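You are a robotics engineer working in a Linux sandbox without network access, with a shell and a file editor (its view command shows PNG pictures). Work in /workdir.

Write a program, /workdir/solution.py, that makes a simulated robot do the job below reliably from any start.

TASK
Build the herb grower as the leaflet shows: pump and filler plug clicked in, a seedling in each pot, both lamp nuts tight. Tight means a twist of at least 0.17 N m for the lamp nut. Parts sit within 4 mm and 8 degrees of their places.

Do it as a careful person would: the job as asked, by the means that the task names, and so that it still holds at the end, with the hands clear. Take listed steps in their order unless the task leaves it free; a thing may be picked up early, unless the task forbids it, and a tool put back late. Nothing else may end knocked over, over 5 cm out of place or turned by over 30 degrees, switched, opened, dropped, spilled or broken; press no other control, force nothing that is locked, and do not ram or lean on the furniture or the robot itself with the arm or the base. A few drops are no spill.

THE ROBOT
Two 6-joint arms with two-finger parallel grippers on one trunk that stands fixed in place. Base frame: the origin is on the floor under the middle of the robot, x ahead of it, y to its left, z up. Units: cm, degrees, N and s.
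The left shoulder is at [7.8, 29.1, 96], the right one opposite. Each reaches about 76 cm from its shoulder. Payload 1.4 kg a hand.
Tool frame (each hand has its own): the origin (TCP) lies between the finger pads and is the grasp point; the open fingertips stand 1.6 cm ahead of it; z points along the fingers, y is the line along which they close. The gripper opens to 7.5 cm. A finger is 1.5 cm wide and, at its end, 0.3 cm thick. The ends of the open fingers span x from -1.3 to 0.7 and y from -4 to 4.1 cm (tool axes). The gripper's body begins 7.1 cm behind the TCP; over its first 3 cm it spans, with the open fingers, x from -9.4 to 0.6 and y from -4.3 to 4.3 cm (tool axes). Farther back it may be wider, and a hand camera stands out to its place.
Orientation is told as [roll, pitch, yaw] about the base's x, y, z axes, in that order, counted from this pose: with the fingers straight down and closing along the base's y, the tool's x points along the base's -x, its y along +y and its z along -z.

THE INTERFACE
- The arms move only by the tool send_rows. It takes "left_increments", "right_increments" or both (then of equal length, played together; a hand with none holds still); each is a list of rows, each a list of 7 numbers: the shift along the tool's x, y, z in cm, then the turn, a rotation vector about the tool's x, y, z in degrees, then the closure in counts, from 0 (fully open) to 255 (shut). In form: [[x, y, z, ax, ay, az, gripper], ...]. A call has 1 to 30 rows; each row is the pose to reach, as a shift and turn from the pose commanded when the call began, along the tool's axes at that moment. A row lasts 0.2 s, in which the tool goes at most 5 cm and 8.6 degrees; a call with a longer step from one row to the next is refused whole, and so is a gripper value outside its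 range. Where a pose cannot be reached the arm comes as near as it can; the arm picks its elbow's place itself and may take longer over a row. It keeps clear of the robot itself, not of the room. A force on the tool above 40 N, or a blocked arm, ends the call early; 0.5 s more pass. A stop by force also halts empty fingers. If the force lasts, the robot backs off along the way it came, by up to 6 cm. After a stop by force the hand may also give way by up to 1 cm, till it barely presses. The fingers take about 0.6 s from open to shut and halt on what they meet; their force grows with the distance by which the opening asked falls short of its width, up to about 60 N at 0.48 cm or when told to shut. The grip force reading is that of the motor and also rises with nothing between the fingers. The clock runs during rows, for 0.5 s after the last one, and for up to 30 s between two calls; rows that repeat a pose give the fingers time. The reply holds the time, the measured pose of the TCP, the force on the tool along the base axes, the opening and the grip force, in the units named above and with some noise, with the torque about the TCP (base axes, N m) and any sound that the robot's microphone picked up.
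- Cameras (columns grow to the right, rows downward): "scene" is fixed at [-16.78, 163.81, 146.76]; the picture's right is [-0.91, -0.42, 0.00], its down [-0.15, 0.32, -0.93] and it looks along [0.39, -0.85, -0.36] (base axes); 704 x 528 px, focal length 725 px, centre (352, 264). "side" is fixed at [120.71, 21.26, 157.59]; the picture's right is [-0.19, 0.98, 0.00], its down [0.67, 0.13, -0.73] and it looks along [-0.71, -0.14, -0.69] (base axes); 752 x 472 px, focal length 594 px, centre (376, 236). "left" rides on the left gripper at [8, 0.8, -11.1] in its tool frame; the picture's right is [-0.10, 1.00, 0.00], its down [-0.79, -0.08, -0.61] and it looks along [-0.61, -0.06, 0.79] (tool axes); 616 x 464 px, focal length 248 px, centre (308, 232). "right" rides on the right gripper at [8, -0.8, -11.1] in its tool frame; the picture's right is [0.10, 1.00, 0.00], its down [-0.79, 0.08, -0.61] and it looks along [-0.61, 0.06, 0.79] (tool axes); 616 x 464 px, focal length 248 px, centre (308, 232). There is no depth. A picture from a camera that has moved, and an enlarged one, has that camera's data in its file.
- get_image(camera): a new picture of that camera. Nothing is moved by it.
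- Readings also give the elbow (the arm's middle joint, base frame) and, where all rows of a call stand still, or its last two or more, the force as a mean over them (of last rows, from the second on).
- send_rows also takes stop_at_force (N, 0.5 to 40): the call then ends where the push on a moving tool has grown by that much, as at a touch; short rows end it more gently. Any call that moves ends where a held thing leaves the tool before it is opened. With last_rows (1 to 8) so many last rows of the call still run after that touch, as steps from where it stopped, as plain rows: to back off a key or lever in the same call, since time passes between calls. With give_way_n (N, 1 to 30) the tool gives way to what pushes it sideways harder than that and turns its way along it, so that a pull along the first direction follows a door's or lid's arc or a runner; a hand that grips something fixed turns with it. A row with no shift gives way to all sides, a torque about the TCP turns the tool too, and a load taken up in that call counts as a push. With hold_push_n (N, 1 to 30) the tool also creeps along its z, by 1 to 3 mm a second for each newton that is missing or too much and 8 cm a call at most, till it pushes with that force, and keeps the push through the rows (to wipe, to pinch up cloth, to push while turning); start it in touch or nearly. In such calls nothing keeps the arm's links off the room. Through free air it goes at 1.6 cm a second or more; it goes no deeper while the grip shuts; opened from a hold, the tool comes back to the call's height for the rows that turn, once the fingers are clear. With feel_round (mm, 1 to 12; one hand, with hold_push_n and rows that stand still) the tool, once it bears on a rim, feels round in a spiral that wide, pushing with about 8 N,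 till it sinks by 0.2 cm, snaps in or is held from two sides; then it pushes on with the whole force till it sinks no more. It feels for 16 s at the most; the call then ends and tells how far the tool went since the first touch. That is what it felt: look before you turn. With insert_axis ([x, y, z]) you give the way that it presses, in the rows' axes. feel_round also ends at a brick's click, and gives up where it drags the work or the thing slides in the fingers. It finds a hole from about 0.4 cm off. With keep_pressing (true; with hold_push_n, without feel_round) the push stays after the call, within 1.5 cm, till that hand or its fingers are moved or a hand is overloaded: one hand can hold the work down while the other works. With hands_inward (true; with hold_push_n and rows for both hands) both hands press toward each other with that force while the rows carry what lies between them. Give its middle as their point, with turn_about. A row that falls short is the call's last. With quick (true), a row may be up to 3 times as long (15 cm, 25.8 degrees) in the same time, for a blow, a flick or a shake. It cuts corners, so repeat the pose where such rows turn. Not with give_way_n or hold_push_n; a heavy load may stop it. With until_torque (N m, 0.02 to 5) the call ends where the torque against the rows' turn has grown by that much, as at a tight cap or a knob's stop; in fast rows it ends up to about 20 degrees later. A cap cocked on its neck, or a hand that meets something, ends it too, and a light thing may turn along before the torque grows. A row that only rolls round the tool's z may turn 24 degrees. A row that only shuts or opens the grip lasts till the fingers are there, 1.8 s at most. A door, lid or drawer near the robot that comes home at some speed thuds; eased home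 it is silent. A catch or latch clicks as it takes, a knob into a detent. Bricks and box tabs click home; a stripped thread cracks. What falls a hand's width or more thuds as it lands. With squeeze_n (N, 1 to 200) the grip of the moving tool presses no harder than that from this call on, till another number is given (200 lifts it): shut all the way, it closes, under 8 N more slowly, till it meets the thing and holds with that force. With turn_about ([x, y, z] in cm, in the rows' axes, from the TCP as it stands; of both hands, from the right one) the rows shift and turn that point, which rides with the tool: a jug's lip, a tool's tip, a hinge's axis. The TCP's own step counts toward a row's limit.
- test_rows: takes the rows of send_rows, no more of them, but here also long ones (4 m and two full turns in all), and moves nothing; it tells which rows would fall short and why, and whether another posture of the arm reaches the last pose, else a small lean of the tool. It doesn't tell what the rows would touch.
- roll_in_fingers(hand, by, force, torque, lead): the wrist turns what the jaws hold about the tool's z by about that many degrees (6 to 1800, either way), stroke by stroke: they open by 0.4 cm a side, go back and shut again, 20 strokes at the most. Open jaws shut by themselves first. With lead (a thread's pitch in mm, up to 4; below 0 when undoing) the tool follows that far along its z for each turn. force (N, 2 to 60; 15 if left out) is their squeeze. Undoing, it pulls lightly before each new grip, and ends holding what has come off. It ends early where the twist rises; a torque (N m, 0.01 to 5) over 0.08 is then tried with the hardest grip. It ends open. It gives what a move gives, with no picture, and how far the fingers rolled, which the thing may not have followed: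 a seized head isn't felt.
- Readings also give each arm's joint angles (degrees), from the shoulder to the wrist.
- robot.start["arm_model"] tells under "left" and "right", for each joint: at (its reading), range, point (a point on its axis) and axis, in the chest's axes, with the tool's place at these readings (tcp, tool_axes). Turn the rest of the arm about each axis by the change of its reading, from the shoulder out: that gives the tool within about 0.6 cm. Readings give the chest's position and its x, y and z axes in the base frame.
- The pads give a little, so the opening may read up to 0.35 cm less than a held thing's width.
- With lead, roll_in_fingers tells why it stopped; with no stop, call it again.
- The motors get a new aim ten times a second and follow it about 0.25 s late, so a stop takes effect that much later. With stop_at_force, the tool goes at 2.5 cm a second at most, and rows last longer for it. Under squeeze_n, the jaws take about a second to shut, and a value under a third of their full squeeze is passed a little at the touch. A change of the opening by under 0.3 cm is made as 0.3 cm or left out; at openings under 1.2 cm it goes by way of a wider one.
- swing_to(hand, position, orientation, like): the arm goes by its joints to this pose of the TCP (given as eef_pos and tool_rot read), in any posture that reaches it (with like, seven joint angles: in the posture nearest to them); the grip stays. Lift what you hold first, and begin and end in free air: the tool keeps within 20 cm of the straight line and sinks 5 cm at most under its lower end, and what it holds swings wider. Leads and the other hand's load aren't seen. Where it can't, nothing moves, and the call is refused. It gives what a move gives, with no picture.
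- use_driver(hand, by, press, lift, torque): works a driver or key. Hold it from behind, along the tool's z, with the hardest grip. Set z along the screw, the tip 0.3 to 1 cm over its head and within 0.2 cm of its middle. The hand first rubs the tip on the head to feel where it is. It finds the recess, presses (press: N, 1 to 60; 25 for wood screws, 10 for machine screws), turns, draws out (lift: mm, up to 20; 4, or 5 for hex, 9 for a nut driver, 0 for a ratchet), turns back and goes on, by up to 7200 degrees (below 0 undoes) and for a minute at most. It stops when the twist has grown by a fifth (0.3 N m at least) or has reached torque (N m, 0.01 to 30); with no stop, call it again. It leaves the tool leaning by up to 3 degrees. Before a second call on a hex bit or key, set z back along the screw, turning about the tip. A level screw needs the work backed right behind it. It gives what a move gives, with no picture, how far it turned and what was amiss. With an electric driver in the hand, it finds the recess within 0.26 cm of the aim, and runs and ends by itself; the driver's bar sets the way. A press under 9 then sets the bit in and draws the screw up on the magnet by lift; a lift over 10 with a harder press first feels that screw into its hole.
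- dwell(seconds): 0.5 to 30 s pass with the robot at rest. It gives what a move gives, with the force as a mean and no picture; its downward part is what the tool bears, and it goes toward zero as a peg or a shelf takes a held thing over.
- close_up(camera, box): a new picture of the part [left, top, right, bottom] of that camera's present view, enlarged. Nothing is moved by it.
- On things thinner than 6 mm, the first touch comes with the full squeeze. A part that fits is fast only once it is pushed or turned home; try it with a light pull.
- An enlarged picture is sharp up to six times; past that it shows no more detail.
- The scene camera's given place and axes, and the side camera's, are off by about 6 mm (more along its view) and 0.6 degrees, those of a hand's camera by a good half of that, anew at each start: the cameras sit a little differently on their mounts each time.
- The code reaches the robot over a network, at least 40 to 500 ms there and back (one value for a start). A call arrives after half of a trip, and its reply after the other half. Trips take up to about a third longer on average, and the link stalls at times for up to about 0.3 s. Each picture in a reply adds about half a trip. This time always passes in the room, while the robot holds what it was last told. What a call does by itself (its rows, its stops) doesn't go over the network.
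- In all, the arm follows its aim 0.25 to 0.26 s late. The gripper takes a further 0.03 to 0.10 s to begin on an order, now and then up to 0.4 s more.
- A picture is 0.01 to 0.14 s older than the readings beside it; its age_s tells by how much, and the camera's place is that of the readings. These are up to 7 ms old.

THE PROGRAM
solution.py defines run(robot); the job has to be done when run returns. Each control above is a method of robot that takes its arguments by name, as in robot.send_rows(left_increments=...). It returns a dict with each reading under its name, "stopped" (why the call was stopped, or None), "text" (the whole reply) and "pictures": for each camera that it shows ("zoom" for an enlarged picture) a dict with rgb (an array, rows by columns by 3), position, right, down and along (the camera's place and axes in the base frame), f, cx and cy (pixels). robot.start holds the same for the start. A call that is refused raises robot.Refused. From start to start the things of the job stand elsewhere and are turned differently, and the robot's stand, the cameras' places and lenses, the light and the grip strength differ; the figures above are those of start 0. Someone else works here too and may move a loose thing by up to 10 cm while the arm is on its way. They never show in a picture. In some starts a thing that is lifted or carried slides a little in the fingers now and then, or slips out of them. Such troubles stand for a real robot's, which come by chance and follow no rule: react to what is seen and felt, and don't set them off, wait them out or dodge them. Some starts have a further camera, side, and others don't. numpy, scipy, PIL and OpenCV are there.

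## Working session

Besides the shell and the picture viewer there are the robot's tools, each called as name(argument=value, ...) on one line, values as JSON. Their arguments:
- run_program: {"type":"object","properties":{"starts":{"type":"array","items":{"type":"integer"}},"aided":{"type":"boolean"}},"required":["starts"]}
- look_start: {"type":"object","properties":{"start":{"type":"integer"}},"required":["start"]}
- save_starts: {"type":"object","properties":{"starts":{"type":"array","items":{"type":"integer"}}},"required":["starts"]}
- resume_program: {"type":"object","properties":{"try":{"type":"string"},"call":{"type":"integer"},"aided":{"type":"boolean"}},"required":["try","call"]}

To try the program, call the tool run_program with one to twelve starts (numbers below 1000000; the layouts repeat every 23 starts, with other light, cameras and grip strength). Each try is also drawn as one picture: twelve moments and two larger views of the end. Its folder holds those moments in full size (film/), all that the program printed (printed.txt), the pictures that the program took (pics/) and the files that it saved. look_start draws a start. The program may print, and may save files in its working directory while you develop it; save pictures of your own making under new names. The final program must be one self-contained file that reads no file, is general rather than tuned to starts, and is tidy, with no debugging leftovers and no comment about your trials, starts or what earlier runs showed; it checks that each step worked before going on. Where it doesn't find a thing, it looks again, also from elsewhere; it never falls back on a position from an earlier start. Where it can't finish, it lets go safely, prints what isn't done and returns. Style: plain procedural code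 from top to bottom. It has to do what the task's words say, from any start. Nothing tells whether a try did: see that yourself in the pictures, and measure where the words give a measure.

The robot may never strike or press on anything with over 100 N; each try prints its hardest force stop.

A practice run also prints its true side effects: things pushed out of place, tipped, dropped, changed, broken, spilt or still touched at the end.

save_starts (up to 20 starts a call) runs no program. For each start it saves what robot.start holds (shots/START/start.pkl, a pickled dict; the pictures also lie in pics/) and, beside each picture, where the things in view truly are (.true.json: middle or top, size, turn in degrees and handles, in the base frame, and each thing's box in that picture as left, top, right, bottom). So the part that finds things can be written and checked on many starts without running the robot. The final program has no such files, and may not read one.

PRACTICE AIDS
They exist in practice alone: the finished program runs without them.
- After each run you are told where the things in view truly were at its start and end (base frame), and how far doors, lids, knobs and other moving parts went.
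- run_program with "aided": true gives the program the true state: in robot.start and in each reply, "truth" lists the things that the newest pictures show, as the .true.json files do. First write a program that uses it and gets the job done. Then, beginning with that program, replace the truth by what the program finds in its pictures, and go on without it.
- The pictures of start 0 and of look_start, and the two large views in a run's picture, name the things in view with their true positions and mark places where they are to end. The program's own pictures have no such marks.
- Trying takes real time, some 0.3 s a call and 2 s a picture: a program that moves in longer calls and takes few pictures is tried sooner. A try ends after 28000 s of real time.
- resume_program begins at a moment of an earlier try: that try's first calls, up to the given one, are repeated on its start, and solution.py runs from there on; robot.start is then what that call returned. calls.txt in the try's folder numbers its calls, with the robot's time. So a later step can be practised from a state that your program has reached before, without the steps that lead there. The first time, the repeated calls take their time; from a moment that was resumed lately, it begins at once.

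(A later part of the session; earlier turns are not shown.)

```bash
cd /workdir && for s in 0 1 2 5 7 8 10 11 12; do echo "=== $s"; awk '/take seedling/{p=1} /take post/{p=0} p' runs/038_start$s/log.txt | grep -E "take|fingers|home|STOP|TROUBLE|refit seedling" | cut -c1-200 | grep -B3 -E "fingers 2\.[0-7]" ; done
```

```text
=== 0
[324 551s]    home [ 0.03  0.02 -0.06  0.12  0.22  0.04] [-6.  -0.1  0.7]
[325 552s]    home [-0.07  0.01 -0.1   0.14  0.11  0.12] [-2.1 -0.1  1.3]
    STOP stopped in row 1 (right hand): the held thing left the tool; the commanded pose is now the measured one
[327 556s]    fingers 2.7 2.2 [ 0.2  0.3 -0.1]
=== 1
[377 657s]    home [ 0.12  0.06  0.19 -0.09 -0.35  0.  ] [-0.1 -0.2  0.3]
[378 658s]    home [-0.    0.01  0.06  0.02 -0.12 -0.09] [ 3.  -0.9  0. ]
    STOP stopped in row 1 (right hand): the held thing left the tool; the commanded pose is now the measured one
[380 661s]    fingers 2.57 0.0 [ 0.9  0.3 -0.4]
[381 662s]    fingers 2.57 0.0 [ 0.15  0.07 -0.37]
--
[403 709s]    home [-0.13  0.03 -0.18  0.2   0.05  0.1 ] [ 0.9 -0.3  0.5]
[404 710s]    home [-0.18  0.03 -0.29  0.12  0.01  0.1 ] [ 0.3 -1.   0. ]
[405 710s]    home [-0.05  0.04  0.03  0.11  0.01  0.05] [0.1 0.8 0.7]
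[406 713s]    fingers 2.79 4.4 [ 0.09 -0.1  -0.02]
=== 2
[287 564s]    home [-0.14 -0.07 -0.21 -0.38 -0.16  0.04] [-0.4 -0.3  1.9]
[288 565s]    home [-0.07 -0.1  -0.06 -0.34 -0.04  0.09] [-0.2 -1.1  0.6]
    STOP stopped in row 1 (right hand): the held thing left the tool; the commanded pose is now the measured one
[290 569s]    fingers 2.7 0.0 [0.  0.7 0. ]
--
[325 642s]    home [-0.11  0.03 -0.17  0.45  0.29 -0.03] [-0.6 -1.2  1. ]
[326 644s]    home [-0.13 -0.01 -0.22  0.43  0.23 -0.22] [ 0.5 -0.4  2.3]
[327 645s]    home [-0.01 -0.07 -0.01 -0.13 -0.02 -0.03] [ 2.4 -0.7  0. ]
[328 648s]    fingers 2.73 0.0 [0.39 0.03 0.46]
--
[415 823s]    home [-0.1  -0.   -0.22  0.18  0.17 -0.05] [0.4 0.8 0.5]
[416 824s]    home [-0.1  -0.07 -0.17  0.18  0.16 -0.05] [0.4 0.1 0. ]
[417 825s]    home [ 0.02 -0.    0.02  0.1   0.07 -0.1 ] [-1.8  0.6  1. ]
[418 828s]    fingers 2.76 3.0 [ 0.28 -0.02  0.52]
=== 5
[269 458s]    home [ 0.12 -0.03  0.14 -0.17 -0.42  0.12] [-3.1  0.4 -0.4]
[270 458s]    home [-0.05  0.05  0.13  0.02 -0.04 -0.12] [ 2.2 -0.2 -0.2]
    STOP stopped in row 1 (left hand): the held thing left the tool; the commanded pose is now the measured one
[272 461s]    fingers 2.74 3.7 [-0.1  0.3  0. ]
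--
[290 491s]    home [-0.07 -0.06  0.23  0.04 -0.14 -0.06] [-3.9  0.9  0.2]
    STOP stopped in row 1 (left hand): the held thing left the tool; the commanded pose is now the measured one
    STOP stopped (left hand): the held thing left the tool; the commanded pose is now the measured one
[292 496s]    fingers 2.73 0.1 [1.9 0.3 0.3]
--
[370 652s]    home [ 0.08 -0.    0.2  -0.02 -0.31 -0.04] [-1.7 -0.3  1.4]
[371 653s]    home [-0.05  0.1   0.04 -0.12  0.09 -0.11] [ 5.8 -0.9 -1.5]
    STOP stopped in row 1 (left hand): the held thing left the tool; the commanded pose is now the measured one
[373 656s]    fingers 2.72 0.0 [ 0.   0.  -0.1]
=== 7
=== 8
[321 610s]    home [ 0.1  -0.03  0.23  0.06 -0.06  0.19] [ 5.   0.1 -0.8]
[322 611s]    home [ 0.05  0.03  0.2   0.06 -0.06  0.19] [-0.8  0.2  0.4]
    STOP stopped in row 1 (right hand): the held thing left the tool; the commanded pose is now the measured one
[324 615s]    fingers 2.74 4.3 [ 0.6 -0.2  0. ]
=== 10
[249 476s]    home [ 0.03 -0.    0.11 -0.11  0.12 -0.18] [ 3.6 -3.7  0.3]
[250 478s]    home [ 0.01  0.   -0.16  0.11 -0.01  0.03] [-2.6  2.5  1.2]
[251 479s]    home [-0.01 -0.05 -0.04 -0.06 -0.12  0.01] [-0.2 -0.2  0.4]
[252 481s]    fingers 2.71 2.5 [ 1.09 -0.5   0.41]
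=== 11
[256 512s]    home [ 0.14  0.01  0.28 -0.53 -0.14  0.12] [ 2.4 -5.6 -0.6]
[257 513s]    home [ 0.1  -0.04 -0.08  0.05  0.09  0.13] [ 1.7 -1.7  0.8]
    STOP stopped in row 1 (left hand): the held thing left the tool; the commanded pose is now the measured one
[259 517s]    fingers 2.74 2.6 [ 0.3  0.4 -0.7]
--
[384 753s]    home [-0.04 -0.07 -0.08 -0.19  0.17 -0.17] [ 0.  -0.2 -0.7]
[385 754s]    home [-0.1  -0.23 -0.29 -0.43  0.3  -0.28] [-1.6 -2.3  0.6]
[386 755s]    home [ 0.03 -0.09 -0.   -0.12 -0.07 -0.23] [-1.2 -1.7  0. ]
[387 757s]    fingers 2.77 7.0 [-0.19 -0.12  0.04]
=== 12
[334 603s]    home [ 0.    0.22  0.11  0.18 -0.07  0.23] [ 2.2 -1.1 -0.3]
[335 604s]    home [ 0.   -0.02  0.17 -0.09  0.06  0.12] [ 4.  -2.8 -1.5]
    STOP stopped in row 1 (right hand): the held thing left the tool; the commanded pose is now the measured one
[337 607s]    fingers 2.74 3.4 [ 0.9  0.5 -0.5]
--
[351 637s]    home [-0.08  0.03 -0.14  0.29  0.23 -0.  ] [ 5.7 -0.9 -0.5]
[352 638s]    home [-0.09  0.09 -0.26  0.25  0.14 -0.04] [ 0.  -1.2  0.3]
[353 639s]    home [ 0.02  0.    0.14  0.02 -0.4  -0.1 ] [-4.6  1.2  0.4]
[354 642s]    fingers 2.68 10.7 [-0.31 -0.01  0.35]
--
[386 697s]    home [ 0.08  0.01  0.21  0.07 -0.25  0.04] [-2.7  0.5  0. ]
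    STOP stopped in row 1 (right hand): the held thing left the tool; the commanded pose is now the measured one
    STOP stopped (right hand): the held thing left the tool; the commanded pose is now the measured one
[388 700s]    fingers 2.72 2.8 [-1.2  0.4 -0.1]
--
[408 734s]    home [ 0.06 -0.12 -0.33  0.37 -0.06 -0.12] [-0.6  0.6  0.3]
[409 735s]    home [ 0.07 -0.1   0.01  0.16 -0.1  -0.18] [-1.2  0.4  0.9]
[410 736s]    home [ 0.05 -0.03 -0.15  0.03 -0.24 -0.2 ] [-1.9  1.5  0.8]
[411 739s]    fingers 2.7 0.2 [-0.07  0.13  0.25]
```

```bash
cd /workdir && cat src/parts.py src/hand.py src/plan.py
```

```text
# ---------------------------------------------------------------- the kit

SOCKETS = (-15.2, 15.2)
POT_HOLES = (-10.6, -5.2, 5.2, 10.6)

SHAPES = dict(
    tank=shape(solid(block(13.87, 4.96, 0, 6.0, bevel=0.25), WHITE, [hollow(block(13.62, 4.72, 0.4, 6.0), True)]),
               *[solid(block(1.24, 1.24, 0, 5.55, x=x), WHITE, [hollow(block(0.76, 0.76, 2.4, 5.55, x=x), True)])
                 for x in SOCKETS],
               solid(lathe((1.77, 0.4), (1.77, 1.33)), GREEN, [hollow(lathe((1.45, 0.4), (1.45, 1.33)))])),
    deck=shape(solid(block(13.9, 5.0, 0.7, 1.03), GREEN, [hollow(lathe((1.94, 0.7), (1.94, 1.03), x=x)) for x in POT_HOLES]),
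               solid(block(13.4, 4.5, 0, 0.7), GREEN, [hollow(block(13.2, 4.3, 0, 0.7))]),
               solid(lathe((1.49, 1.03), (1.49, 3.07)), GREEN, [hollow(lathe((1.0, 1.03), (1.0, 3.07)))])),
    bar=shape(solid(block(16.8, 1.9, 0, 1.28), WHITE, [hollow(lathe((0.41, 0), (0.41, 1.28), x=x)) for x in SOCKETS]),
              solid(block(10.95, 0.78, 1.28, 1.55), GREEN)),
    post=shape(solid(block(0.69, 0.69, 0, 14.95, bevel=0.06), METAL), solid(lathe((0.29, 14.95), (0.29, 17.0), (0.17, 17.15)), METAL)),
    pot=shape(solid(lathe((1.35, 0), (1.83, 3.18)), BLACK, [hollow(lathe((1.2, 0.3), (1.65, 3.18)), True)]),
              solid(lathe((2.29, 3.18), (2.29, 4.28)), BLACK, [hollow(lathe((1.7, 3.18), (1.7, 4.28)))])),
    pump=shape(solid(lathe((1.39, 0), (1.39, 2.4)), BLACK), solid(lathe((1.22, 2.4), (1.22, 3.95)), BLACK),
               solid(lathe((0.38, 3.95), (0.38, 4.47)), BLUE)),
    seedling=shape(solid(lathe((0.95, 0), (1.47, 2.8), (1.49, 4.8)), BROWN), solid(block(0.1, 0.1, 4.8, 6.7), GREEN, (), False)),
    plug=shape(solid(lathe((0.88, 0), (0.88, 0.6)), BLUE), solid(lathe((1.45, 0.6), (1.45, 1.8)), BLUE)),
    nut=shape(solid(lathe((1.19, 0), (1.24, 0.15), (1.24, 1.05), (1.19, 1.2)), GREEN, [hollow(lathe((0.32, 0), (0.32, 1.2)))])))

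COUNTS = dict(tank=1, deck=1, bar=1, post=2, pot=4, pump=1, seedling=4, plug=1, nut=2)

# The tilts at which each part can rest, and the height over the table at which it is looked for.
RESTS = dict(tank=(0,), deck=(0,), bar=(0,), post=(90,), pot=(0, 75, 180), pump=(0, 92), seedling=(0, 80),
             plug=(0, 45, 90, 180), nut=(0, 90))
HEIGHTS = dict(tank=6.3, deck=1.9, bar=2.0, post=2.4, pot=2.8, pump=1.9, seedling=2.0, plug=1.6, nut=1.2)


# ---------------------------------------------------------------- the shape of an arm

def finger(side):
    """One finger, from cross-sections given as (z, x from, x to, thickness); its pad lies in y = 0."""
    def through(*sections):
        return solid([(x, side * y, z) for z, x0, x1, thick in sections for x in (x0, x1) for y in (0, thick)], BLACK)
    return shape(through((1.55, -0.7, 0.4, 0.25), (0.8, -1.25, 0.7, 0.35), (-1.3, -2.65, 0.75, 0.65)),
                 through((-1.3, -2.65, 0.75, 0.65), (-5.1, -5.8, 0.9, 2.2)),
                 through((-4.0, -5.0, 0.8, 1.7), (-5.2, -9.9, 0.9, 2.2), (-7.0, -9.9, 0.9, 2.2)))


def palm(side):
    lens = pose([8.0, 0.76 * side, -11.1], turn([0, 0, 5.6 * side]) @ turn([0, -37.7, 0]))
    return shape(solid(block(5.15, 4.3, -8.3, -6.3, x=-4.3), BLACK),
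                 solid(block(1.2, 1.6, -10.5, -8.3, x=-8.3), BLACK),
                 solid(block(3.0, 3.0, -19.8, -8.3, x=-4.4, bevel=1.75), BLACK),
                 solid(block(4.7, 0.6, -12.6, -11.5, x=3.3, y=0.5 * side), BLACK),
                 solid(apply(lens, block(1.2, 1.2, -2.7, -0.2)), BLACK))


FINGERS = {side: finger(side) for side in (-1, 1)}
PALMS = {hand: palm(SIDE[hand]) for hand in HANDS}
PALM_CORNERS = [(x, y, -6.3) for x in (-9.45, 0.85) for y in (-4.3, 4.3)] + [(9.1, 0, -10.6), (10.6, 0, -12.5)]
WRIST_SHAPE = shape(solid(block(3.3, 3.6, -3.3, 4.4), BLACK), solid(block(3.5, 3.0, 3.0, 10.5, x=-6.8), BLACK))
FOREARM_SHAPE = shape(solid(block(3.5, 3.3, -4.0, 2.0, x=-2.5) + block(3.0, 3.3, 23.0, 25.0), WHITE))
UPPER_ARM_SHAPE = shape(solid(block(3.8, 4.2, -4.0, 30.0), WHITE))
TRUNK = shape(solid(block(12, 42, 78, 86, x=4), BLACK), solid(block(8, 8, 0, 78, x=2), BLACK))


def hand_bodies(hand, T, width):
    return [dict(kind="hand", shape=PALMS[hand], T=T)] + \
           [dict(kind="hand", shape=FINGERS[side], T=T @ pose([0, side * width / 2, 0])) for side in (-1, 1)]


def arm_bodies(hand, q, width):
    T, places, axes = chain(hand, q)
    bodies = hand_bodies(hand, T, width)
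    for i, link in enumerate((UPPER_ARM_SHAPE, FOREARM_SHAPE, WRIST_SHAPE)):
        z = unit(places[i + 2] - places[i + 1])
        x = np.array([axes[1, 1] * z[2], -axes[1, 0] * z[2], axes[1, 0] * z[1] - axes[1, 1] * z[0]])
        bodies.append(dict(kind="arm", shape=link, T=pose(places[i + 1], np.array([x, axes[1], z]).T)))
    return bodies


# ---------------------------------------------------------------- keeping clear of things

CHANCE = np.random.default_rng(0)


def world_of(bodies, other_arm):
    return dict(bodies=bodies, skin=np.vstack([apply(body["T"], body["shape"]["skin"]) for body in bodies]), other=other_arm)


def world_for(hand, *but):
    """What an arm has to keep clear of: the scene and the other arm, less its own load and some bodies."""
    bodies = [body for body in JOB["scene"] if all(body is not other for other in (ARMS[hand]["load"], *but))]
    return world_of(bodies, robot_bodies(other_of(hand)))


def other_of(hand):
    return HANDS[hand == "left"]


def carried_by(hand):
    return ARMS[hand]["load"] and (ARMS[hand]["load"], ARMS[hand]["grasp"])


def room_of(movers, world, most=2.5):
    """The least distance from some bodies to a world, told up to `most`."""
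    points = np.vstack([apply(body["T"], body["shape"]["skin"]) for body in movers])
    near = world["skin"][np.all((world["skin"] > points.min(0) - most) & (world["skin"] < points.max(0) + most), axis=1)]
    least = clearances(points, world["bodies"], most).min()
    return min(least, clearances(near, movers, most).min()) if len(near) and least > 0 else least


def room_at(hand, q, width, world, carried=None, most=2.5):
    """How clear of a world an arm is, with a body and its place in the tool's frame if it carries one.

    The fingers, whose shape and place are known best, may come 0.4 cm nearer than the rest."""
    arm = arm_bodies(hand, q, width)
    load = [dict(carried[0], T=arm[0]["T"] @ carried[1])] if carried else []
    least = most
    for movers, grace in ((arm[:1] + load, 0), (arm[1:3], 0.4), (arm[5:], -0.5), (arm[4:5], -0.5)):
        least = min(least, room_of(movers, world, least - grace) + grace)
        if least < 0.4:
            return least
    points = np.vstack([apply(body["T"], body["shape"]["skin"][::3]) for body in arm + load])
    return clearances(points, world["other"], least + 5).min() - 5


def raised(q, by):
    return np.clip(q + [0, -by, 0, 0.7 * by, 0, 0], np.minimum(q, JOINT_LOW + 8), np.maximum(q, JOINT_HIGH - 8))


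def route(hand, goal):
    """A clear path of joint angles from where an arm is to a goal, or None. Branches are grown from both ends till they meet."""
    arm, world = ARMS[hand], world_for(hand)
    ends = [arm["true"], goal]
    places = [chain(hand, q)[0][:3, 3] for q in ends]
    rooms = [room_at(hand, q, arm["width"], world, carried_by(hand)) for q in ends]

    def clear(q):
        place = chain(hand, q)[0][:3, 3]
        needed = min(2.0, *(min(room, 0.7 * room) - 0.1 + 0.15 * math.dist(place, end) for room, end in zip(rooms, places)))
        return room_at(hand, q, arm["width"], world, carried_by(hand)) > needed

    def free(a, b):
        return all(map(clear, CHANCE.permutation(by_joints(hand, a, b, 1.5, 5))))
    trees = [[[end]] for end in ends]
    for count in range(1, 700):
        tree, other = trees[count % 2], trees[1 - count % 2]
        if count < 8:
            branch = [tree[0][0], raised(tree[0][0], (0, 6, 14, 26)[count // 2])]
        else:
            stem, spread = tree[CHANCE.integers(len(tree), size=2).max()], CHANCE.uniform(2, 14)
            q = raised(stem[-1], spread) + CHANCE.normal(0, spread, 6) * [0.6, 0.6, 1, 1, 1.5, 2]
            branch = stem + [np.clip(q, np.minimum(stem[-1], JOINT_LOW + 12), np.maximum(stem[-1], JOINT_HIGH - 12))]
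        if free(*branch[-2:]):
            tree.append(branch)
            for rest in sorted(other, key=lambda rest: np.linalg.norm(rest[-1] - branch[-1]))[:4]:
                if free(branch[-1], rest[-1]):
                    return shortened(hand, (branch + rest[::-1])[::1 - 2 * (count % 2)], free)
    return None


def shortened(hand, stops, free):
    """The path through some joint angles, leaving out those that it can freely do without."""
    path = []
    while len(stops) > 1:
        skip = next(i for i in range(len(stops) - 1, 0, -1) if i == 1 or free(stops[0], stops[i]))
        path, stops = path + by_joints(hand, stops[0], stops[skip]) + [stops[skip]], stops[skip:]
    return path


def path_through(hand, poses):
    path = [reach(hand, T, 0.5) for T in poses]
    if any(q is None for q in path):
        raise Trouble("a pose is out of the %s arm's reach" % hand)
    return path


def strain(q):
    """A cost for joints that are near the ends of their ranges, endless beyond them."""
    spare = leeway(q)
    return np.where(spare.min(-1) > 3, (ramp(spare, np.array([10, 10, 30, 15, 15, 15]), 0) ** 2).sum(-1) * 4, np.inf)


def viewpoints(hand, point, distance, toward):
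    """Joint angles from which a hand's camera has a free view of a point, from as near a direction as may be."""
    arm, world = ARMS[hand], world_for(hand)
    turns = np.array([tool_turn(*angles) for angles in
                      itertools.product(range(-180, 180, 15), range(-40, 61, 10), (-30, -15, 0, 15, 30))])
    poses = np.tile(np.eye(4), (len(turns), 1, 1))
    sight = turns @ unit([-0.3, 0, 1])
    poses[:, :3, :3], poses[:, :3, 3] = turns, point - distance * sight - turns @ arm["mount"][:3, 3]
    q = joints_for(hand, poses)
    cost = strain(q) + 8 * sight @ unit(toward) + np.abs(np.nan_to_num(q) - arm["true"]).max(1) / 150
    for i in np.argsort(cost)[:min(150, np.isfinite(cost).sum())]:
        free = cast(point - distance * sight[i], sight[i:i + 1], world["bodies"] + world["other"])[0][0] > distance - 3.5
        if free and reach(hand, poses[i]) is not None and room_at(hand, q[i], arm["width"], world, carried_by(hand)) > 2:
            yield q[i]


def go(hand, goal):
    path = route(hand, goal)
    if path is None:
        dump_route(hand, goal)  # DEV
        raise Trouble("no clear way for the %s arm" % hand)
    travel(hand, path)


def travel(hand, path):
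    """Follow a path through free air, after which the tool has to stand near its command."""
    arm = ARMS[hand]
    arm["lead"] = np.zeros(6)
    follow(hand, path)
    if max(np.divide(gap(arm["command"], arm["read"]), (0.7, 2))) > 1:
        say('resync', gap(arm["command"], arm["read"]))  # DEV
        anchor(hand)


def park(hand):
    """Take an arm up and to its own side."""
    if abs(ARMS[hand]["true"] - parked(hand)).max() > 5:
        go(hand, parked(hand))


def parked(hand):
    return ARMS[hand].get("post", np.array([35 * SIDE[hand], -15, 100, 60, 0, 0]))


def face_tank(hand):
    """Choose the wrist angles with which a parked arm watches the tank."""
    def cost(q):
        C = chain(hand, q)[0] @ ARMS[hand]["mount"]
        return angle(C[:3, :3] @ [0, -0.5, 1], middle_of(*of_kind("tank")) + 8 * UP - C[:3, 3]) + 0.3 * abs(q[4]) + 0.1 * abs(q[3] - 60)
    wrists = itertools.product(range(0, 81, 8), range(-64, 65, 8), range(-100, 101, 10))
    ARMS[hand]["post"] = min((np.r_[parked(hand)[:3], wrist] for wrist in wrists), key=cost)


def nearer_hand(point):
    return HANDS[int(point[1] < 0)]


def aim(hand, point, distance, toward=UP):
    """Bring a hand's camera to where it sees a point. Tells whether that could be done."""
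    for q in itertools.islice(viewpoints(hand, point, distance, toward), 3):
        path = route(hand, q)
        if path:
            travel(hand, path)
            return True
    return False


# ---------------------------------------------------------------- choosing grasps and the way to a seat

# For each part: its width where it is gripped, the squeeze, the turn about its axis that changes nothing, the depth to
# which it goes into its seat, and the grips: place along its length, height of the fingertips on it and a cost.
WIDTHS = dict(pump=2.78, deck=2.98, plug=2.9, pot=4.58, seedling=2.98, post=1.38, bar=3.8, nut=2.36)
SQUEEZES = dict(pump=200, deck=200, plug=200, pot=10, seedling=5, post=200, bar=200, nut=200)
SYMMETRY = dict(pump=15, deck=180, plug=15, pot=15, seedling=15, post=90, bar=180, nut=15)
DEPTHS = dict(pump=0.6, deck=0.7, plug=0.6, pot=3.2, seedling=4.0, post=3.15, bar=2.2, nut=0.9)
GRIPS = dict(pump=((0, 1.15, 0),), deck=((0, 1.3, 0),), plug=((0, 0.8, 0),), pot=((0, 3.1, 0),), seedling=((0, 3.6, 0),),
             post=((0, 12.5, 0), (0, 10, 0), (0, 7, 1), (0, 3.5, 2)), nut=((0, 0.2, 0),),
             bar=tuple((x, 0.2, x * x / 12) for x in (0, -3, 3, -6, 6, -9, 9, -13, 13)))
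FALLS = dict(pot=0.4, seedling=1.1)
PAD = 0.9
TIP = np.array([(-0.7, 0, 0.65), (0.4, 0, 0.65), (0.7, 0, -0.1), (-1.25, 0, -0.1)])


def grasps_of(kind):
    """Tool poses in a part's frame that hold it, and their costs."""
    headings = range(0, 180, 15) if kind == "deck" else (0,)
    tilts = range(-60, 61, 5) if kind in ("deck", "bar") else range(-135, 136, 5)
    grasps, costs = [], []
    for (x, tips, cost), heading, tilt in itertools.product(GRIPS[kind], headings, tilts):
        R = tool_turn(heading, tilt)
        if kind == "post":
            x = np.sign(tilt) * (0.42 - (np.sign(tilt) * TIP @ R[0]).max())
        grasps.append(pose([x, 0, tips - (TIP @ R[2]).min()], R) @ pose([0, 0, -PAD]))
        costs.append(cost)
    return np.array(grasps), np.array(costs)


def spins_of(kind):
    return np.array([pose(R=turn([0, 0, a])) for a in range(0, 360, SYMMETRY[kind])])


def awkwardness(hand, tools):
    """A cost for tool poses that are strained, tilted or far off; endless where out of reach or in the table."""
    lowest = np.min([tools[..., 2, :] @ np.r_[corner, 1] for corner in PALM_CORNERS], axis=0)
    far = ramp(np.linalg.norm(tools[..., :2, 3] - ARM_BASE[hand][:2], axis=-1), 45, 80)
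    return np.where(lowest > JOB["table"] + 0.5, strain(joints_for(hand, tools)) + 5 * far + 3 * (1 + tools[..., 2, 2]), np.inf)


def over(hand, T, rise):
    """The tool pose from which to come down on a pose: straight above it, or drawn in where that is out of reach."""
    inward = unit((ARM_BASE[hand] - T[:3, 3]) * [1, 1, 0])
    poses = (shifted(T, rise * (UP + slant * inward)) for slant in (0, 0.15, 0.3))
    return next((above for above in poses if reach(hand, above) is not None), None)


def hover(hand, T, rise):
    """Bring a hand over a pose, by a clear way."""
    above = over(hand, T, rise)
    if above is None:
        raise Trouble("a pose is out of the %s arm's reach" % hand)
    go(hand, joints_for(hand, above))


def crowding(hand, T, rise, width, world):
    """A cost for how near the hand comes to things on its way down to a pose; endless where it can't get there."""
    above = over(hand, T, rise)
    rooms = []
    for share in (0, 1, 0.15, 0.35, 0.55, 0.78):
        q = None if above is None else reach(hand, between(T, above, share), 2)
        rooms.append(0 if q is None else room_at(hand, q, width, world, most=1.3 + (share == 1)))
        if rooms[-1] < 0.5 + 0.3 * (share == 1):
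            return np.inf
    return 6 * (1.3 - min(rooms[1:])) + 2 * (1.3 - rooms[0]) + 3 * (2.3 - rooms[1])


def free_rests(body, count=200):
    """Poses in which a part could be put down for a while, on the mat or the table, well clear of edges and all else."""
    kind, mat = body["kind"], of_kind("mat")[0]
    rests = []
    tilts = [tilt for tilt in RESTS[kind] if tilt not in (45, 180)]
    for _ in range(60 * count):
        place = apply(mat["T"], CHANCE.uniform(-1, 1, 3) * [58, 22, 0] + JOB["table"] * UP)
        floor = "mat" if clearances(place[None], [mat])[0] < 0 else "table"
        T = resting(kind, *place[:2], JOB[floor], CHANCE.choice(tilts + tilts[-1:]), CHANCE.uniform(0, 360))["T"]
        points = apply(T, body["shape"]["skin"])
        rim = cv2.convexHull(np.float32([apply(one["T"], one["shape"]["points"])[:, :2] for one in of_kind(floor)]))
        if all(cv2.pointPolygonTest(rim, point[:2], True) > (1 if floor == "mat" else 4) for point in points[::3]) and \
                clearances(points, [one for one in JOB["scene"] if one is not body and one["kind"] not in ("table", floor)], 1.6).min() > 1.5:
            rests.append(T)
            if len(rests) == count:
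                break
    return rests


def plan_moves(body, seat, rests, start=None):
    """The cheapest way to get a part to its seat, by way of any of the rests, as (hand, tool pose, next rest) for the
    first move, with the cost of them all. The next rest is None if it goes straight there. Gives None if there is no way."""
    kind = body["kind"]
    grasps, costs = grasps_of(kind)
    stations = np.array([body["T"] if start is None else start, shifted(seat, FALLS.get(kind, 0) * UP)] + rests)
    tools = stations[:, None, None] @ spins_of(kind) @ grasps[:, None]
    table = np.stack([awkwardness(hand, tools) for hand in HANDS], 1) + costs[:, None]
    if kind == "nut" and seat[2, 3] > JOB["table"] + 10:
        table[1, :, grasps[:, 2, :3] @ tool_turn(0, 45)[2] < 0.99] = np.inf
    tools = np.broadcast_to(tools[:, None], (*table.shape, 4, 4))
    checked, feared, worlds = np.zeros(table.shape, bool), 0, {}
    for count in range(3000):
        if count % 20 == 0:
            feared += 0.5
            table[~checked] += 0.5
            best = table.min(3).reshape(len(stations), -1)
        totals, trail = np.r_[0, np.full(len(stations) - 1, np.inf)], []
        for _ in range(4):
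            holding = totals[:, None] + best
            arriving = holding.min(0) + best + 12
            totals = arriving.min(1)
            trail.append((totals[1], holding.argmin(0), arriving.argmin(1)))
        moves = int(np.argmin([total for total, _, _ in trail]))
        if np.isinf(trail[moves][0]):
            return None
        used, station = [], 1
        for _, sources, holds in trail[moves::-1]:
            used += [(station, holds[station]), (sources[holds[station]], holds[station])]
            station = used[-1][0]
        entries = [(n, *divmod(hold, len(grasps))) for n, hold in used]
        entries = [(*entry, table[entry].argmin()) for entry in entries]
        doubtful = sorted(entry for entry in entries if not checked[entry])
        if not doubtful:
            if start is None and rests: print('   plan',kind,round(trail[moves][0],1),checked.sum(),*['\n      %s %s %s tilt %d th %d c%.1f %s'%(HANDS[e[1]][0],e[0],stations[e[0]][:3,3],angle(stations[e[0]][:3,2],UP),np.degrees(np.arctan2(-grasps[e[2]][2,0],-grasps[e[2]][2,2])),table[e],joints_for(HANDS[e[1]],tools[e]).round()) for e in entries[::-1]])  # DEV
            return HANDS[entries[-1][1]], tools[entries[-1]], stations[entries[-2][0]] if moves else None, trail[moves][0]
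        n, h, k, _ = entry = doubtful[0]
        if (n, h) not in worlds:
            worlds[n, h] = world_with(HANDS[h], body, stations[n])
        table[entry] += crowding(HANDS[h], tools[entry], rise_of(kind, n == 1), opening_for(kind, n == 1), worlds[n, h]) - feared
        checked[entry], best[n, h * len(grasps) + k] = True, table[n, h, k].min()
    return None


def rise_of(kind, seated):
    return (6.5 if kind == "pump" else DEPTHS[kind] + 2) if seated else 5


def opening_for(kind, seated):
    return WIDTHS[kind] + (0.8 if seated else 1.5)


def world_with(hand, body, T):
    """The world as it would be with a part elsewhere and the other arm parked."""
    bodies = [dict(other, T=T) if other is body else other for other in JOB["scene"]]
    return world_of(bodies, arm_bodies(other_of(hand), parked(other_of(hand)), 7.5))
```

```bash
cd /workdir && cat src/seat.py src/job.py; cat dev/wrap.py
```

```text
# ---------------------------------------------------------------- putting parts on their seats

def dip(hand, poses):
    """Rise to the first of some poses and come down through the rest, each joint from the same side every time."""
    path = path_through(hand, [led(hand, T) for T in poses])
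    wound = path[0] + np.where(path[0] > path[-1] - 0.02, STICKING, -STICKING)
    follow(hand, [wound] * 3 + path)
    return miss_of(hand, poses[-1])


def find_mouth(hand, key, host, mouth, turned):
    """Tap a point of the load round the mouth of its seat, a point of the host, and yield each time it drops in.

    `turned` gives the load's rotation for each height of that point over the mouth. Where a part drops in by little,
    the height of the rim is first felt beside the mouth."""
    arm, body = ARMS[hand], ARMS[hand]["load"]
    shallow = body["kind"] in ("pump", "plug", "nut")

    def poses(heights, aside):
        return [pose(apply(host["T"], mouth) + aside + h * UP, turned(h)) @ pose(-key) @ inv(arm["grasp"]) for h in heights]

    def tap(aside):
        """Touch down beside the mouth's middle and bear on it. Gives the height reached."""
        dip(hand, poses([1.2, 0.8, 0.5, 0.3, 0.15, 0], aside))
        astray = apply(body["T"], key) - apply(host["T"], mouth) - aside
        path = path_through(hand, [led(hand, T) for T in poses([-0.15, -0.3] if shallow else [-0.2, -0.4, -0.65], aside)])
        follow(hand, path + [path[-1] + bearing(hand, path[-1], apply(body["T"], key), -force * UP) for force in (1, 2)])
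        say(' peck', aside[:2], 'touch', astray + aside, 'landed', apply(body["T"], key) - apply(host["T"], mouth), arm["force"])  # DEV
        arm["lead"][:2] -= 0.7 * astray[:2]
        return apply(body["T"], key)[2] - apply(host["T"], mouth)[2]
    glide(hand, *poses([1.6], 0))
    for count in range(20):
        if count % 4 == 0:
            for _ in range(3):
                before = arm["grasp"]
                arm["lead"] += np.clip(dip(hand, poses([1.6, 1.2, 0.9, 0.7, 0.55, 0.4], 0)), -1, 1) * [1, 1, 0, 1, 1, 1]
                measure(hand, np.vstack([apply(host["T"], mouth), apply(body["T"], key) if key.any() else arm["T"][:3, 3]]), host)
                if max(np.divide(gap(before @ pose(key), arm["grasp"] @ pose(key)), (0.3, 2.5))) < 1:
                    break
            dropped = max(tap(0.5 * unit(arm["T"][:3, 1] * [1, 1, 0])), -0.22) - 0.18 if shallow else -0.55
        if tap(0.05 * math.sqrt(count) * (count % 4 > 0) * turn([0, 0, 137.5 * count])[0]) < dropped:
            yield
    raise Trouble("the %s doesn't go into its seat" % body["kind"])


def lowered(hand, seat):
    """The tool's pose with its load let straight down to the height of a seat."""
    return shifted(ARMS[hand]["T"], (seat[2, 3] - ARMS[hand]["load"]["T"][2, 3]) * UP)


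def insert(hand, host, seat):
    """Put a load into a close seat and push it home: the pump and the plug till they click."""
    body = ARMS[hand]["load"]
    kind = body["kind"]
    seat = offer(hand, seat, host)
    for _ in find_mouth(hand, np.zeros(3), host, seat[:3, 3] + DEPTHS[kind] * UP, lambda h: (host["T"] @ seat)[:3, :3]):
        T = lowered(hand, host["T"] @ seat)
        if kind in ("pump", "plug"):
            for force in (10, 22, 31):
                if not JOB["clicked"]:
                    press(hand, T, body["T"][:3, 3], force)
            if JOB["clicked"] or miss_of(hand, T)[2] > -0.1:
                break
        else:
            ARMS[hand]["lead"] /= 2
            glide(hand, T, 0.4)
            press(hand, T, body["T"][:3, 3], 7)
            if miss_of(hand, T)[2] > -0.3:
                break
    let_go(hand, rise_of(kind, True), True)
    return seat


def drop_in(hand, host, seat):
    """Lower a tapering load most of the way into its seat, and let it settle there."""
    kind = ARMS[hand]["load"]["kind"]
    above = offer(hand, shifted(seat, FALLS[kind] * UP), host)
    T = host["T"] @ above @ inv(ARMS[hand]["grasp"])
    home_in(hand, shifted(T, (DEPTHS[kind] - FALLS[kind] + 0.4) * UP), 0.15)
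    miss = glide(hand, T, 0.5)
    say('down', miss, ARMS[hand]["force"])  # DEV
    if miss[2] < -1.2:
        raise Trouble("the %s has met the rim of its seat" % kind)
    if miss[2] < -0.25:
        glide(hand, shifted(T, 0.8 * miss[:3]))
    let_go(hand, 4, True)
    return shifted(above, -FALLS[kind] * UP)


def leaning(tank, seat):
    """The pose in which the bar is let go: a little above its seat and leant toward the robot, which eases the reach."""
    return seat @ pose(0.4 * UP, turn([8 * np.sign(tank["T"][:2, 1] @ tank["T"][:2, 3]), 0, 0]))


def hang_bar(hand, tank, seat):
    """Thread the bar onto the stud next to the hand, with its other end raised, and then onto the other stud."""
    arm, tip = ARMS[hand], 17.15 * UP
    held = offer(hand, leaning(tank, seat), tank)
    keys = sorted(np.outer(SOCKETS, [1, 0, 0]), key=lambda key: np.linalg.norm(apply(arm["grasp"], key)))
    posts = [min(of_kind("post"), key=lambda post: math.dist(middle_of(post), apply(tank["T"] @ held, key))) for key in keys]

    def pitched(rise):
        return (tank["T"] @ held)[:3, :3] @ turn([0, -np.degrees(rise / (2 * keys[1][0])), 0])
    next(find_mouth(hand, keys[0], posts[0], tip, lambda h: pitched(2.2)))
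    keep('first stud')  # DEV
    next(find_mouth(hand, keys[1], posts[1], tip, lambda h: pitched(h + 1.2)))
    say('down', glide(hand, lowered(hand, tank["T"] @ held), 0.4), arm["force"])  # DEV
    glide(hand, lowered(hand, tank["T"] @ held), 0.4)
    let_go(hand, 4, True)
    return seat @ pose(R=turn([0, 0, 180 * (held[0, 0] < 0)]))


def check_seat(body, host, seat):
    """See that a part sits on its seat, or has clicked into it, and count it in with the grower. Else it is given up as lost."""
    body.pop("seat", None)
    body["T"] = host["T"] @ seat
    middle, views = middle_of(body), []
    for toward in (None, [-0.5, 0.4, 1], [-0.5, -0.4, 1]):
        hand = nearer_hand(middle)
        if toward is None:
            views += look(HANDS, corners_of(body), 2.5)
        else:
            park(other_of(hand))
            views += look([hand], corners_of(body), 2.5) if aim(hand, middle + 2 * UP, 25, toward) else []
        refit(views, [whole_grower()], (0.6, 0.3, 0.15), True)
        body["T"] = host["T"] @ seat
        refit(views, [alone(body, 0.2, 0.2, 0.15, 3, 3, 2), whole_grower()])
        off = inv(host["T"] @ seat) @ body["T"]
        shift = apply(off, body["shape"]["middle"]) - body["shape"]["middle"]
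        say('seat', body["kind"], shift, turn_of(off))  # DEV
        upright = angle(off[:3, 2], UP) < 2.5 + 14 / body["shape"]["radius"]
        if JOB["clicked"] or (body["match"] > 0.45 and np.hypot(*shift[:2]) < 0.45 and shift[2] < 0.22 and upright):
            body["T"] = host["T"] @ seat @ pose(shift * [0.7, 0.7, 0] * (not JOB["clicked"]), turn(turn_of(off) * UP))
            body["seat"] = inv(of_kind("tank")[0]["T"]) @ body["T"]
            return body
    lose(body)
    raise Trouble("the %s doesn't sit on its seat" % body["kind"])


# ---------------------------------------------------------------- screwing the nuts on

PITCH, THREAD = 0.1, 0.6  # a nut's way in a turn, and from the start of the thread down to the bar
SNUG, TIGHT = 0.17, 0.4  # twists as they are read, with the joints' friction in them


def arc_of(hand, centre, grasp):
    """The widest turn, clockwise from a first heading to a last, that a hand can make about a nut on its stud."""
    headings = np.arange(0, 360, 5)
    tools = np.array([pose(centre, turn(heading * UP)) for heading in headings]) @ inv(grasp)
    world = world_for(hand, *of_kind("nut", "post"))
    free = [np.all(leeway(q) > [8, 8, 14, 12, 12, 12]) and room_at(hand, q, 3.8, world) > 0.3 for q in joints_for(hand, tools)]
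    runs = [list(run) for fits, run in itertools.groupby(range(2 * len(free)), lambda i: free[i % len(free)]) if fits]
    widest = max(runs + [[0]], key=len)
    return 5 * widest[-1], 5 * widest[0]


def swing(hand, centre, grasp, first, last, push=0.0, step=17.0):
    """A path that turns a hand about a nut's axis while it bears down on it."""
    headings = np.linspace(first, last, math.ceil(abs(last - first) / step) + 1)
    return [q + bearing(hand, q, centre, -push * UP)
            for q in path_through(hand, [pose(centre, turn(heading * UP)) @ inv(grasp) for heading in headings])]


def stroke(hand, width, path, squeeze=200):
    """Open or shut the fingers, then follow a path briskly."""
    ARMS[hand]["counts"] = counts_for(width)
    send({hand: [ARMS[hand]["command"]] + commands_for(hand, path)}, quick=True, squeeze_n=squeeze)


def start_nut(hand, post, seat):
    """Set a nut on its stud, from a heading at which the two cameras see it crosswise, and give it the first turn."""
    arm, nut = ARMS[hand], ARMS[hand]["load"]
    offer(hand, seat, post)
    mouth = seat[:3, 3] + DEPTHS["nut"] * UP
    first, last = arc_of(hand, apply(post["T"], mouth + 1.2 * UP), arm["grasp"])
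    if first - last < 50:
        raise Trouble("the nut can't be turned as it is held")
    watched = unit((middle_of(post) - camera_now(other_of(hand))["eye"]["T"][:3, 3]) * [1, 1, 0])
    first = max(range(first, last + 49, -5), key=lambda heading: min(abs(turn(heading * UP)[:, 1] @ watched), 0.7))
    go(hand, *path_through(hand, [pose(apply(post["T"], mouth + 1.6 * UP), turn(first * UP)) @ inv(arm["grasp"])]))
    next(find_mouth(hand, np.zeros(3), post, mouth, lambda h: turn(first * UP)))
    centre = nut["T"][:3, 3].copy()
    press(hand, arm["T"], centre, 6)
    follow(hand, swing(hand, centre, arm["grasp"], first, last, 3, 8))
    say('started', first - last, nut["T"][:3, 3] - centre, arm["force"], arm["moment"])  # DEV
    follow(hand, swing(hand, centre, arm["grasp"], last, last))
    let_go(hand, 2, True)
    return shifted(seat, THREAD * UP)


def tighten(hand, centre, grasp, first):
    """Turn a nut on by small steps with the hardest grip. Tells whether it got tight, and the heading reached."""
    shut_on(hand, "nut")
    twists = [0]
    for heading in np.arange(first, first - 50, -2.5):
        follow(hand, swing(hand, centre, grasp, heading, heading, 1))
        twists.append(ARMS[hand]["moment"][2])
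        say('  twist', first - heading, ARMS[hand]["moment"], ARMS[hand]["force"], miss_of(hand, pose(centre, turn(heading * UP)) @ inv(grasp)))  # DEV
        if min(twists[-2:]) > TIGHT or np.mean(twists[-7:]) > 0.85 * TIGHT:
            return True, heading
        if max(twists[-2:]) < SNUG and heading < first - 20:
            break
    return False, heading


def screw_down(nut, post, seat):
    """Run a started nut down with a grip so light that it slips when the nut is snug, then tighten it."""
    centre = middle_of(nut) - 0.5 * UP
    options = [(hand, inv(hold)) for hand in HANDS for hold in grasps_of("nut")[0] if 0.4 < hold[0, 2] < 0.8 and hold[2, 2] < 0]
    hand, grasp = max(options, key=lambda option: np.subtract(*arc_of(option[0], centre, option[1])))
    arm, (first, last) = ARMS[hand], arc_of(hand, centre, grasp)
    say('arc', hand, first, last, inv(grasp)[:3, 2])  # DEV
    heading, turned = (first + last) / 2, 0
    park(other_of(hand))
    arm["counts"] = counts_for(3.8)
    hover(hand, pose(centre, turn(heading * UP)) @ inv(grasp), 2.5)
    for count in itertools.count():
        if count % 5 == 0:
            views = look(HANDS, corners_of(nut), 4)
            refit(views, [whole_grower()], (0.6, 0.3, 0.15), True)
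            refit(views, [alone(nut, 0.15, 0.15, 0.1, 0.5, 0.5, 0.5)])
            centre[:2] = middle_of(nut)[:2]
            say('nut height', (inv(post["T"] @ seat) @ nut["T"])[:3, 3], 'centre', centre)  # DEV
            glide(hand, pose(centre, turn(heading * UP)) @ inv(grasp))
        stroke(hand, 3.8, swing(hand, centre, grasp, heading, first))
        stroke(hand, WIDTHS["nut"] - 1, swing(hand, centre, grasp, first, last, 3 if count < 3 else 1), 9)
        heading, turned = last, turned + first - last
        say('turned', turned, miss_of(hand, pose(centre, turn(last * UP)) @ inv(grasp)), arm["force"], arm["moment"], arm["width"])  # DEV
        if not grips(hand, "nut") or turned > 1.6 * 360 * THREAD / PITCH:
            set_fingers(hand, 3.8)
            del nut["seat"]
            nut["square"] = False
            raise Trouble("the nut doesn't run down its stud")
        sunk = min(PITCH * (first - last) / 360, centre[2] - (post["T"] @ seat)[2, 3] - 0.1)
        centre[2] -= sunk
        nut.update(T=shifted(nut["T"], -sunk * UP), seat=shifted(nut["seat"], -sunk * UP))
        if arm["moment"][2] > SNUG or turned > 360 * THREAD / PITCH:
            start = min(first, (first + last) / 2 + 15)
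            stroke(hand, 3.8, swing(hand, centre, grasp, heading, start))
            tight, heading = tighten(hand, centre, grasp, start)
            if tight:
                break
        if count % 5 == 4:
            set_fingers(hand, 3.8)
    set_fingers(hand, 3.8)
    lift(hand, 2.5)


# ---------------------------------------------------------------- getting to know the table

def find_ground(views):
    points = calibrate(views)
    note(JOB["reply"])
    table = find_table(views, points)
    JOB["scene"] = of_kind("trunk") + [table, find_board(points, table)]
    learn_gains(views, JOB["wood"], WOOD_RGB, 35)
    JOB["scene"] += find_fittings(views)


def look_at(spot, toward=UP):
    """A view of a spot from about a direction, in a list that is empty if there is none to be had."""
    hand = nearer_hand(spot)
    park(other_of(hand))
    return [take(hand)] if aim(hand, spot, 23, toward) else []


def sweep(count):
    """Views of spots that zigzag along the mat."""
    spots = [(x, 8 * (-1) ** i - 3, JOB["mat"] + 5) for i, x in enumerate(np.linspace(-46, 46, count))]
    return [view for spot in apply(of_kind("mat")[0]["T"], spots) for view in look_at(spot)]


def get_to_know():
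    """Learn the arms' faults and find everything, by a look round and then closer looks all over the mat."""
    views = survey()
    find_ground(views)
    JOB["scene"].append(dict(of_kind("mat")[0], kind="unknown", shape=shape(solid(block(60, 25, JOB["mat"], JOB["mat"] + 7)))))
    views += sweep(14)
    find_ground(views)
    find_parts(views)
    if missing(COUNTS):
        views += sweep(11)
        find_parts(views)
    if missing(["tank"]):
        raise Trouble("the tank can't be found")
    of_kind("tank")[0]["seat"] = pose()
    for hand in HANDS:
        face_tank(hand)
    say('found', *['\n   %s m%.2f w%.2f %d %s' % (b["kind"], b["match"], b["weakest"], b["square"], truly(b, JOB["robot"].start.get("truth"))) for b in of_kind(*COUNTS)])  # DEV


def look_for(kind):
    """Look for a missing part: from several sides at the place where it was lost, then all over the mat."""
    wanted = len(missing([kind]))
    place = JOB["lost"].get(kind, middle_of(*of_kind("tank")))
    spot = np.r_[place[:2], JOB["mat"] + 5]
    views = [view for i in range(4) for view in look_at(spot, 1.8 * UP + turn([0, 0, 90 * i + 35 * JOB["attempt"]])[0])]
    for wider in (False, True):
        if len(missing([kind])) == wanted:
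            views += sweep(9 + JOB["attempt"] % 4) if wider else []
            find_parts(views)
        if len(missing([kind])) == wanted:
            find_fallen(views, kind, place)
    say('looked', len(views), 'missing', missing(COUNTS), JOB["scene"][-1]["kind"], truly(JOB["scene"][-1]))  # DEV
    if all("seat" in body for body in of_kind(kind)):
        raise Trouble("the %s can't be found" % kind)


# ---------------------------------------------------------------- the job

# The leaflet's steps: the part, the part that takes it, its places along that part, its height on it and how it is put.
STEPS = (("pump", "tank", (0,), 0.77, insert), ("deck", "tank", (0,), 5.3, insert), ("plug", "deck", (0,), 2.47, insert),
         ("pot", "deck", POT_HOLES, -2.15, drop_in), ("seedling", "pot", (0,), 0.33, drop_in),
         ("post", "tank", SOCKETS, 2.4, insert), ("bar", "tank", (0,), 17.35, hang_bar), ("nut", "post", (0,), 16.23, start_nut))


def recover(kept_kind=None):
    """Take stock after a trouble and draw the hands back. A load is set down unless it is of a kind that is to be kept."""
    for hand, arm in ARMS.items():
        if arm["load"]:
            ask("dwell", seconds=1)
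            if not grips(hand, arm["load"]["kind"]):
                lose(arm["load"])
                let_go(hand, 0, False)
        if room_at(hand, arm["true"], arm["width"], world_for(hand), carried_by(hand)) < 2.5:
            lift(hand, 4)
        if arm["load"] and arm["load"]["kind"] != kept_kind:
            set_down_anywhere(hand)


def seat_part(kind, host, seat, put):
    """Fetch a part unless one is held, put it on its seat and check it there. Gives the part."""
    hand = next((hand for hand in HANDS if ARMS[hand]["load"]), None)
    JOB["clicked"] = False
    if not hand:
        if missing([kind]):
            look_for(kind)
        for body in of_kind(kind) if kind not in ("pump", "plug", "nut") else ():
            if "seat" not in body and gap(body["T"], host["T"] @ seat)[0] < 0.6 and body["T"][2, 2] > 0.98:
                return check_seat(body, host, seat)
        if kind == "post":
            clear_site(host)
        hand = bring(kind, host["T"] @ (leaning(host, seat) if kind == "bar" else seat))
    keep('holding ' + kind)  # DEV
    return check_seat(ARMS[hand]["load"], host, put(hand, host, seat))


def mount(kind, host, seat, put):
    """Get one part onto its seat, trying again after whatever goes wrong."""
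    body = {}
    for attempt in range(8):
        JOB["attempt"] = attempt
        try:
            if attempt:
                recover(kind if attempt % 2 else None)
            if "seat" not in body:
                body = seat_part(kind, host, seat, put)
            if kind == "nut":
                screw_down(body, host, seat)
                check_seat(body, host, seat)
            body["done"] = True  # DEV
            return
        except (Trouble, JOB["robot"].Refused) as trouble:
            say('TROUBLE', trouble)  # DEV
            print("Trouble with the %s: %s" % (kind, trouble))
    raise Trouble("the %s couldn't be fitted" % kind)


def stand_clear():
    """Put down whatever is held and take both hands away."""
    for action, argument in ((recover, None), (park, "left"), (park, "right")):
        with contextlib.suppress(Trouble, JOB["robot"].Refused):
            action(argument)


def run(robot):
    steps = list(STEPS)
    try:
        resumed(robot)  # DEV
        begin(robot)
        get_to_know()
        while steps:
            kind, host_kind, places, height, put = steps[0]
            source = np.mean([middle_of(body) for body in of_kind(kind, "tank")], axis=0)
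            seats = [(host, pose([x, 0, height])) for host in of_kind(host_kind) for x in places]
            for host, seat in sorted(seats, key=lambda pair: -math.dist((pair[0]["T"] @ pair[1])[:3, 3], source)):
                if any(b.get("done") and gap(b["T"], host["T"] @ seat)[0] < 1.5 for b in of_kind(kind)): continue  # DEV
                keep('STEP ' + kind)  # DEV
                mount(kind, host, seat, put)
            steps.pop(0)
    except (Trouble, robot.Refused) as trouble:
        print("Not done: %s, because %s." % (", ".join(step[0] for step in steps), trouble))
    stand_clear()
    say('END', len(steps)); final_truth()  # DEV

import pickle, time, sys, os, traceback
np.set_printoptions(precision=2, suppress=True, linewidth=200)
DEV = dict(log=[], n=0, t0=time.time())
def _strip(r):
    return {**{k: v for k, v in r.items() if k != 'arm_model'}, 'pictures': {c: {k: v for k, v in p.items() if k != 'rgb'} for c, p in r['pictures'].items()}}
class _Proxy:
    def __init__(s, robot): s.r = robot; s.start = robot.start; s.Refused = robot.Refused
    def __getattr__(s, name):
        def f(**kw):
            try: r = getattr(s.r, name)(**kw)
            except s.Refused as e:
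                print('REFUSED', name, e); raise
            DEV['n'] += 1; pickle.dump((name, kw, _strip(r)), DEV['log']); DEV['log'].flush()
            if r.get('truth'): DEV['truth'] = r['truth']
            if r.get('stopped'): print('    STOP', r['stopped'])
            extra = [l for l in r['text'].split('\n') if not l.startswith(('stopped', 'time', 'left_', 'right_', 'chest', 'taken', 'left joints', 'right joints', 'truth'))]
            if any(extra) and name == 'send_rows': print('    #%d' % DEV['n'], ' | '.join(extra)[:260])
            return r
        return f
def say(*a): print('[%d %.0fs]' % (DEV['n'], JOB['reply']['time']), *[round(float(x), 2) if isinstance(x, float) else x for x in a], flush=True)
def keep(tag=''):
    if not DEV.get('replay'): pickle.dump(({k: v for k, v in JOB.items() if k not in ('robot', 'reply', 'views')}, ARMS), open('state_%d.pkl' % DEV['n'], 'wb'))
    say('kept', tag)
def restore(robot, run, n):
    import glob
    J, A = pickle.load(open('/workdir/runs/%s/state_%d.pkl' % (run, n), 'rb'))
    JOB.clear(); JOB.update(J, robot=robot); ARMS.update(A); note(robot.start); DEV['n'] = n
    for b in of_kind(*COUNTS): b['shape'] = SHAPES[b['kind']]
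    for l in JOB['lenses'].values(): l['gain'] = np.float32(l['gain'])
    for a in ARMS.values(): a.setdefault('aim', a['T']); a.setdefault('lead', np.zeros(6))
def shot(views, lines, tag=''):
    ims = []
    for v in views:
        im = np.uint8(255 * np.clip((v['smooth'] * v['gain'])[..., ::-1] / 255, 0, 1) ** 0.7).copy()
        for l in lines:
            if l['view'] is v:
                for q, g in zip(project(v, apply(l['body']['T'], l['local']))[0], l['off'] < 2): cv2.circle(im, (int(q[0] * 16), int(q[1] * 16)), 14, (255, 255, 0) if g else (0, 0, 255), -1, cv2.LINE_AA, 4)
        im = cv2.resize(im, (616, 464)); cv2.putText(im, '%d %s %s' % (DEV['n'], v['camera'], tag), (4, 20), 0, 0.7, (0, 255, 255), 2); ims.append(im)
    if ims: cv2.imwrite('f%04d.jpg' % DEV['n'], np.hstack(ims))
NAMES = {'grower tank': 'tank', 'pot deck': 'deck', 'grow pot': 'pot', 'seedling plug': 'seedling', 'lamp post': 'post', 'lamp bar': 'bar', 'water pump': 'pump', 'filler plug': 'plug', 'lamp nut': 'nut'}
def dump_route(hand, goal):
    pickle.dump(({k: v for k, v in JOB.items() if k not in ('robot', 'reply')}, ARMS, hand, goal), open('route_%d.pkl' % DEV['n'], 'wb'))
def resumed(robot):
    if 'RESUME' in globals(): restore(robot, *RESUME); globals().update(begin=lambda r: 0, get_to_know=lambda: 0)
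def final_truth():
    if DEV.get('truth'):
        for c in HANDS:
            take(c)
            for t in DEV['truth']: DEV.setdefault('all', {})[t['name'], tuple(t['centre'])] = t
        T = [t for t in DEV['all'].values() if t['name'] == 'grower tank'][0]; F = inv(pose(np.array(T['centre']) - 3 * UP, turn(T['yaw'] * UP)))
        print('FINAL', *['%s %s %s |' % (NAMES.get(t['name']), apply(F, t['centre']).round(1), t['tilt']) for k, t in sorted(DEV['all'].items())])
def truly(b, truth=None):
    c = middle_of(b); L = [t for t in truth or DEV.get('truth') or [] if NAMES.get(t['name']) == b['kind']]
    if not L: return ''
    t = min(L, key=lambda t: np.linalg.norm(c - t['centre']))
    return 'err %s tilt %.1f/%s' % (c - t['centre'], angle(b['T'][:3, 2], UP), t['tilt'])
_print = print
def print(*a, **k):
    k.pop('flush', 0)
    if 'out' not in DEV: DEV['out'] = open('log.txt', 'w')
    _print(*a, file=DEV['out'], flush=True, **k)
_run = run
def run(robot):
    DEV.update(log=open('calls.pkl', 'wb'), n=0, t0=time.time(), truth=robot.start.get('truth'))
    pickle.dump(robot.start, DEV['log'])
    try: _run(_Proxy(robot))
    except Exception: print(traceback.format_exc()); _print(traceback.format_exc()[-700:])
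    finally:
        _print('real %.0f s, cpu %.0f s, %d MB' % (time.time() - DEV['t0'], time.process_time(), __import__('resource').getrusage(0).ru_maxrss / 1024))
```

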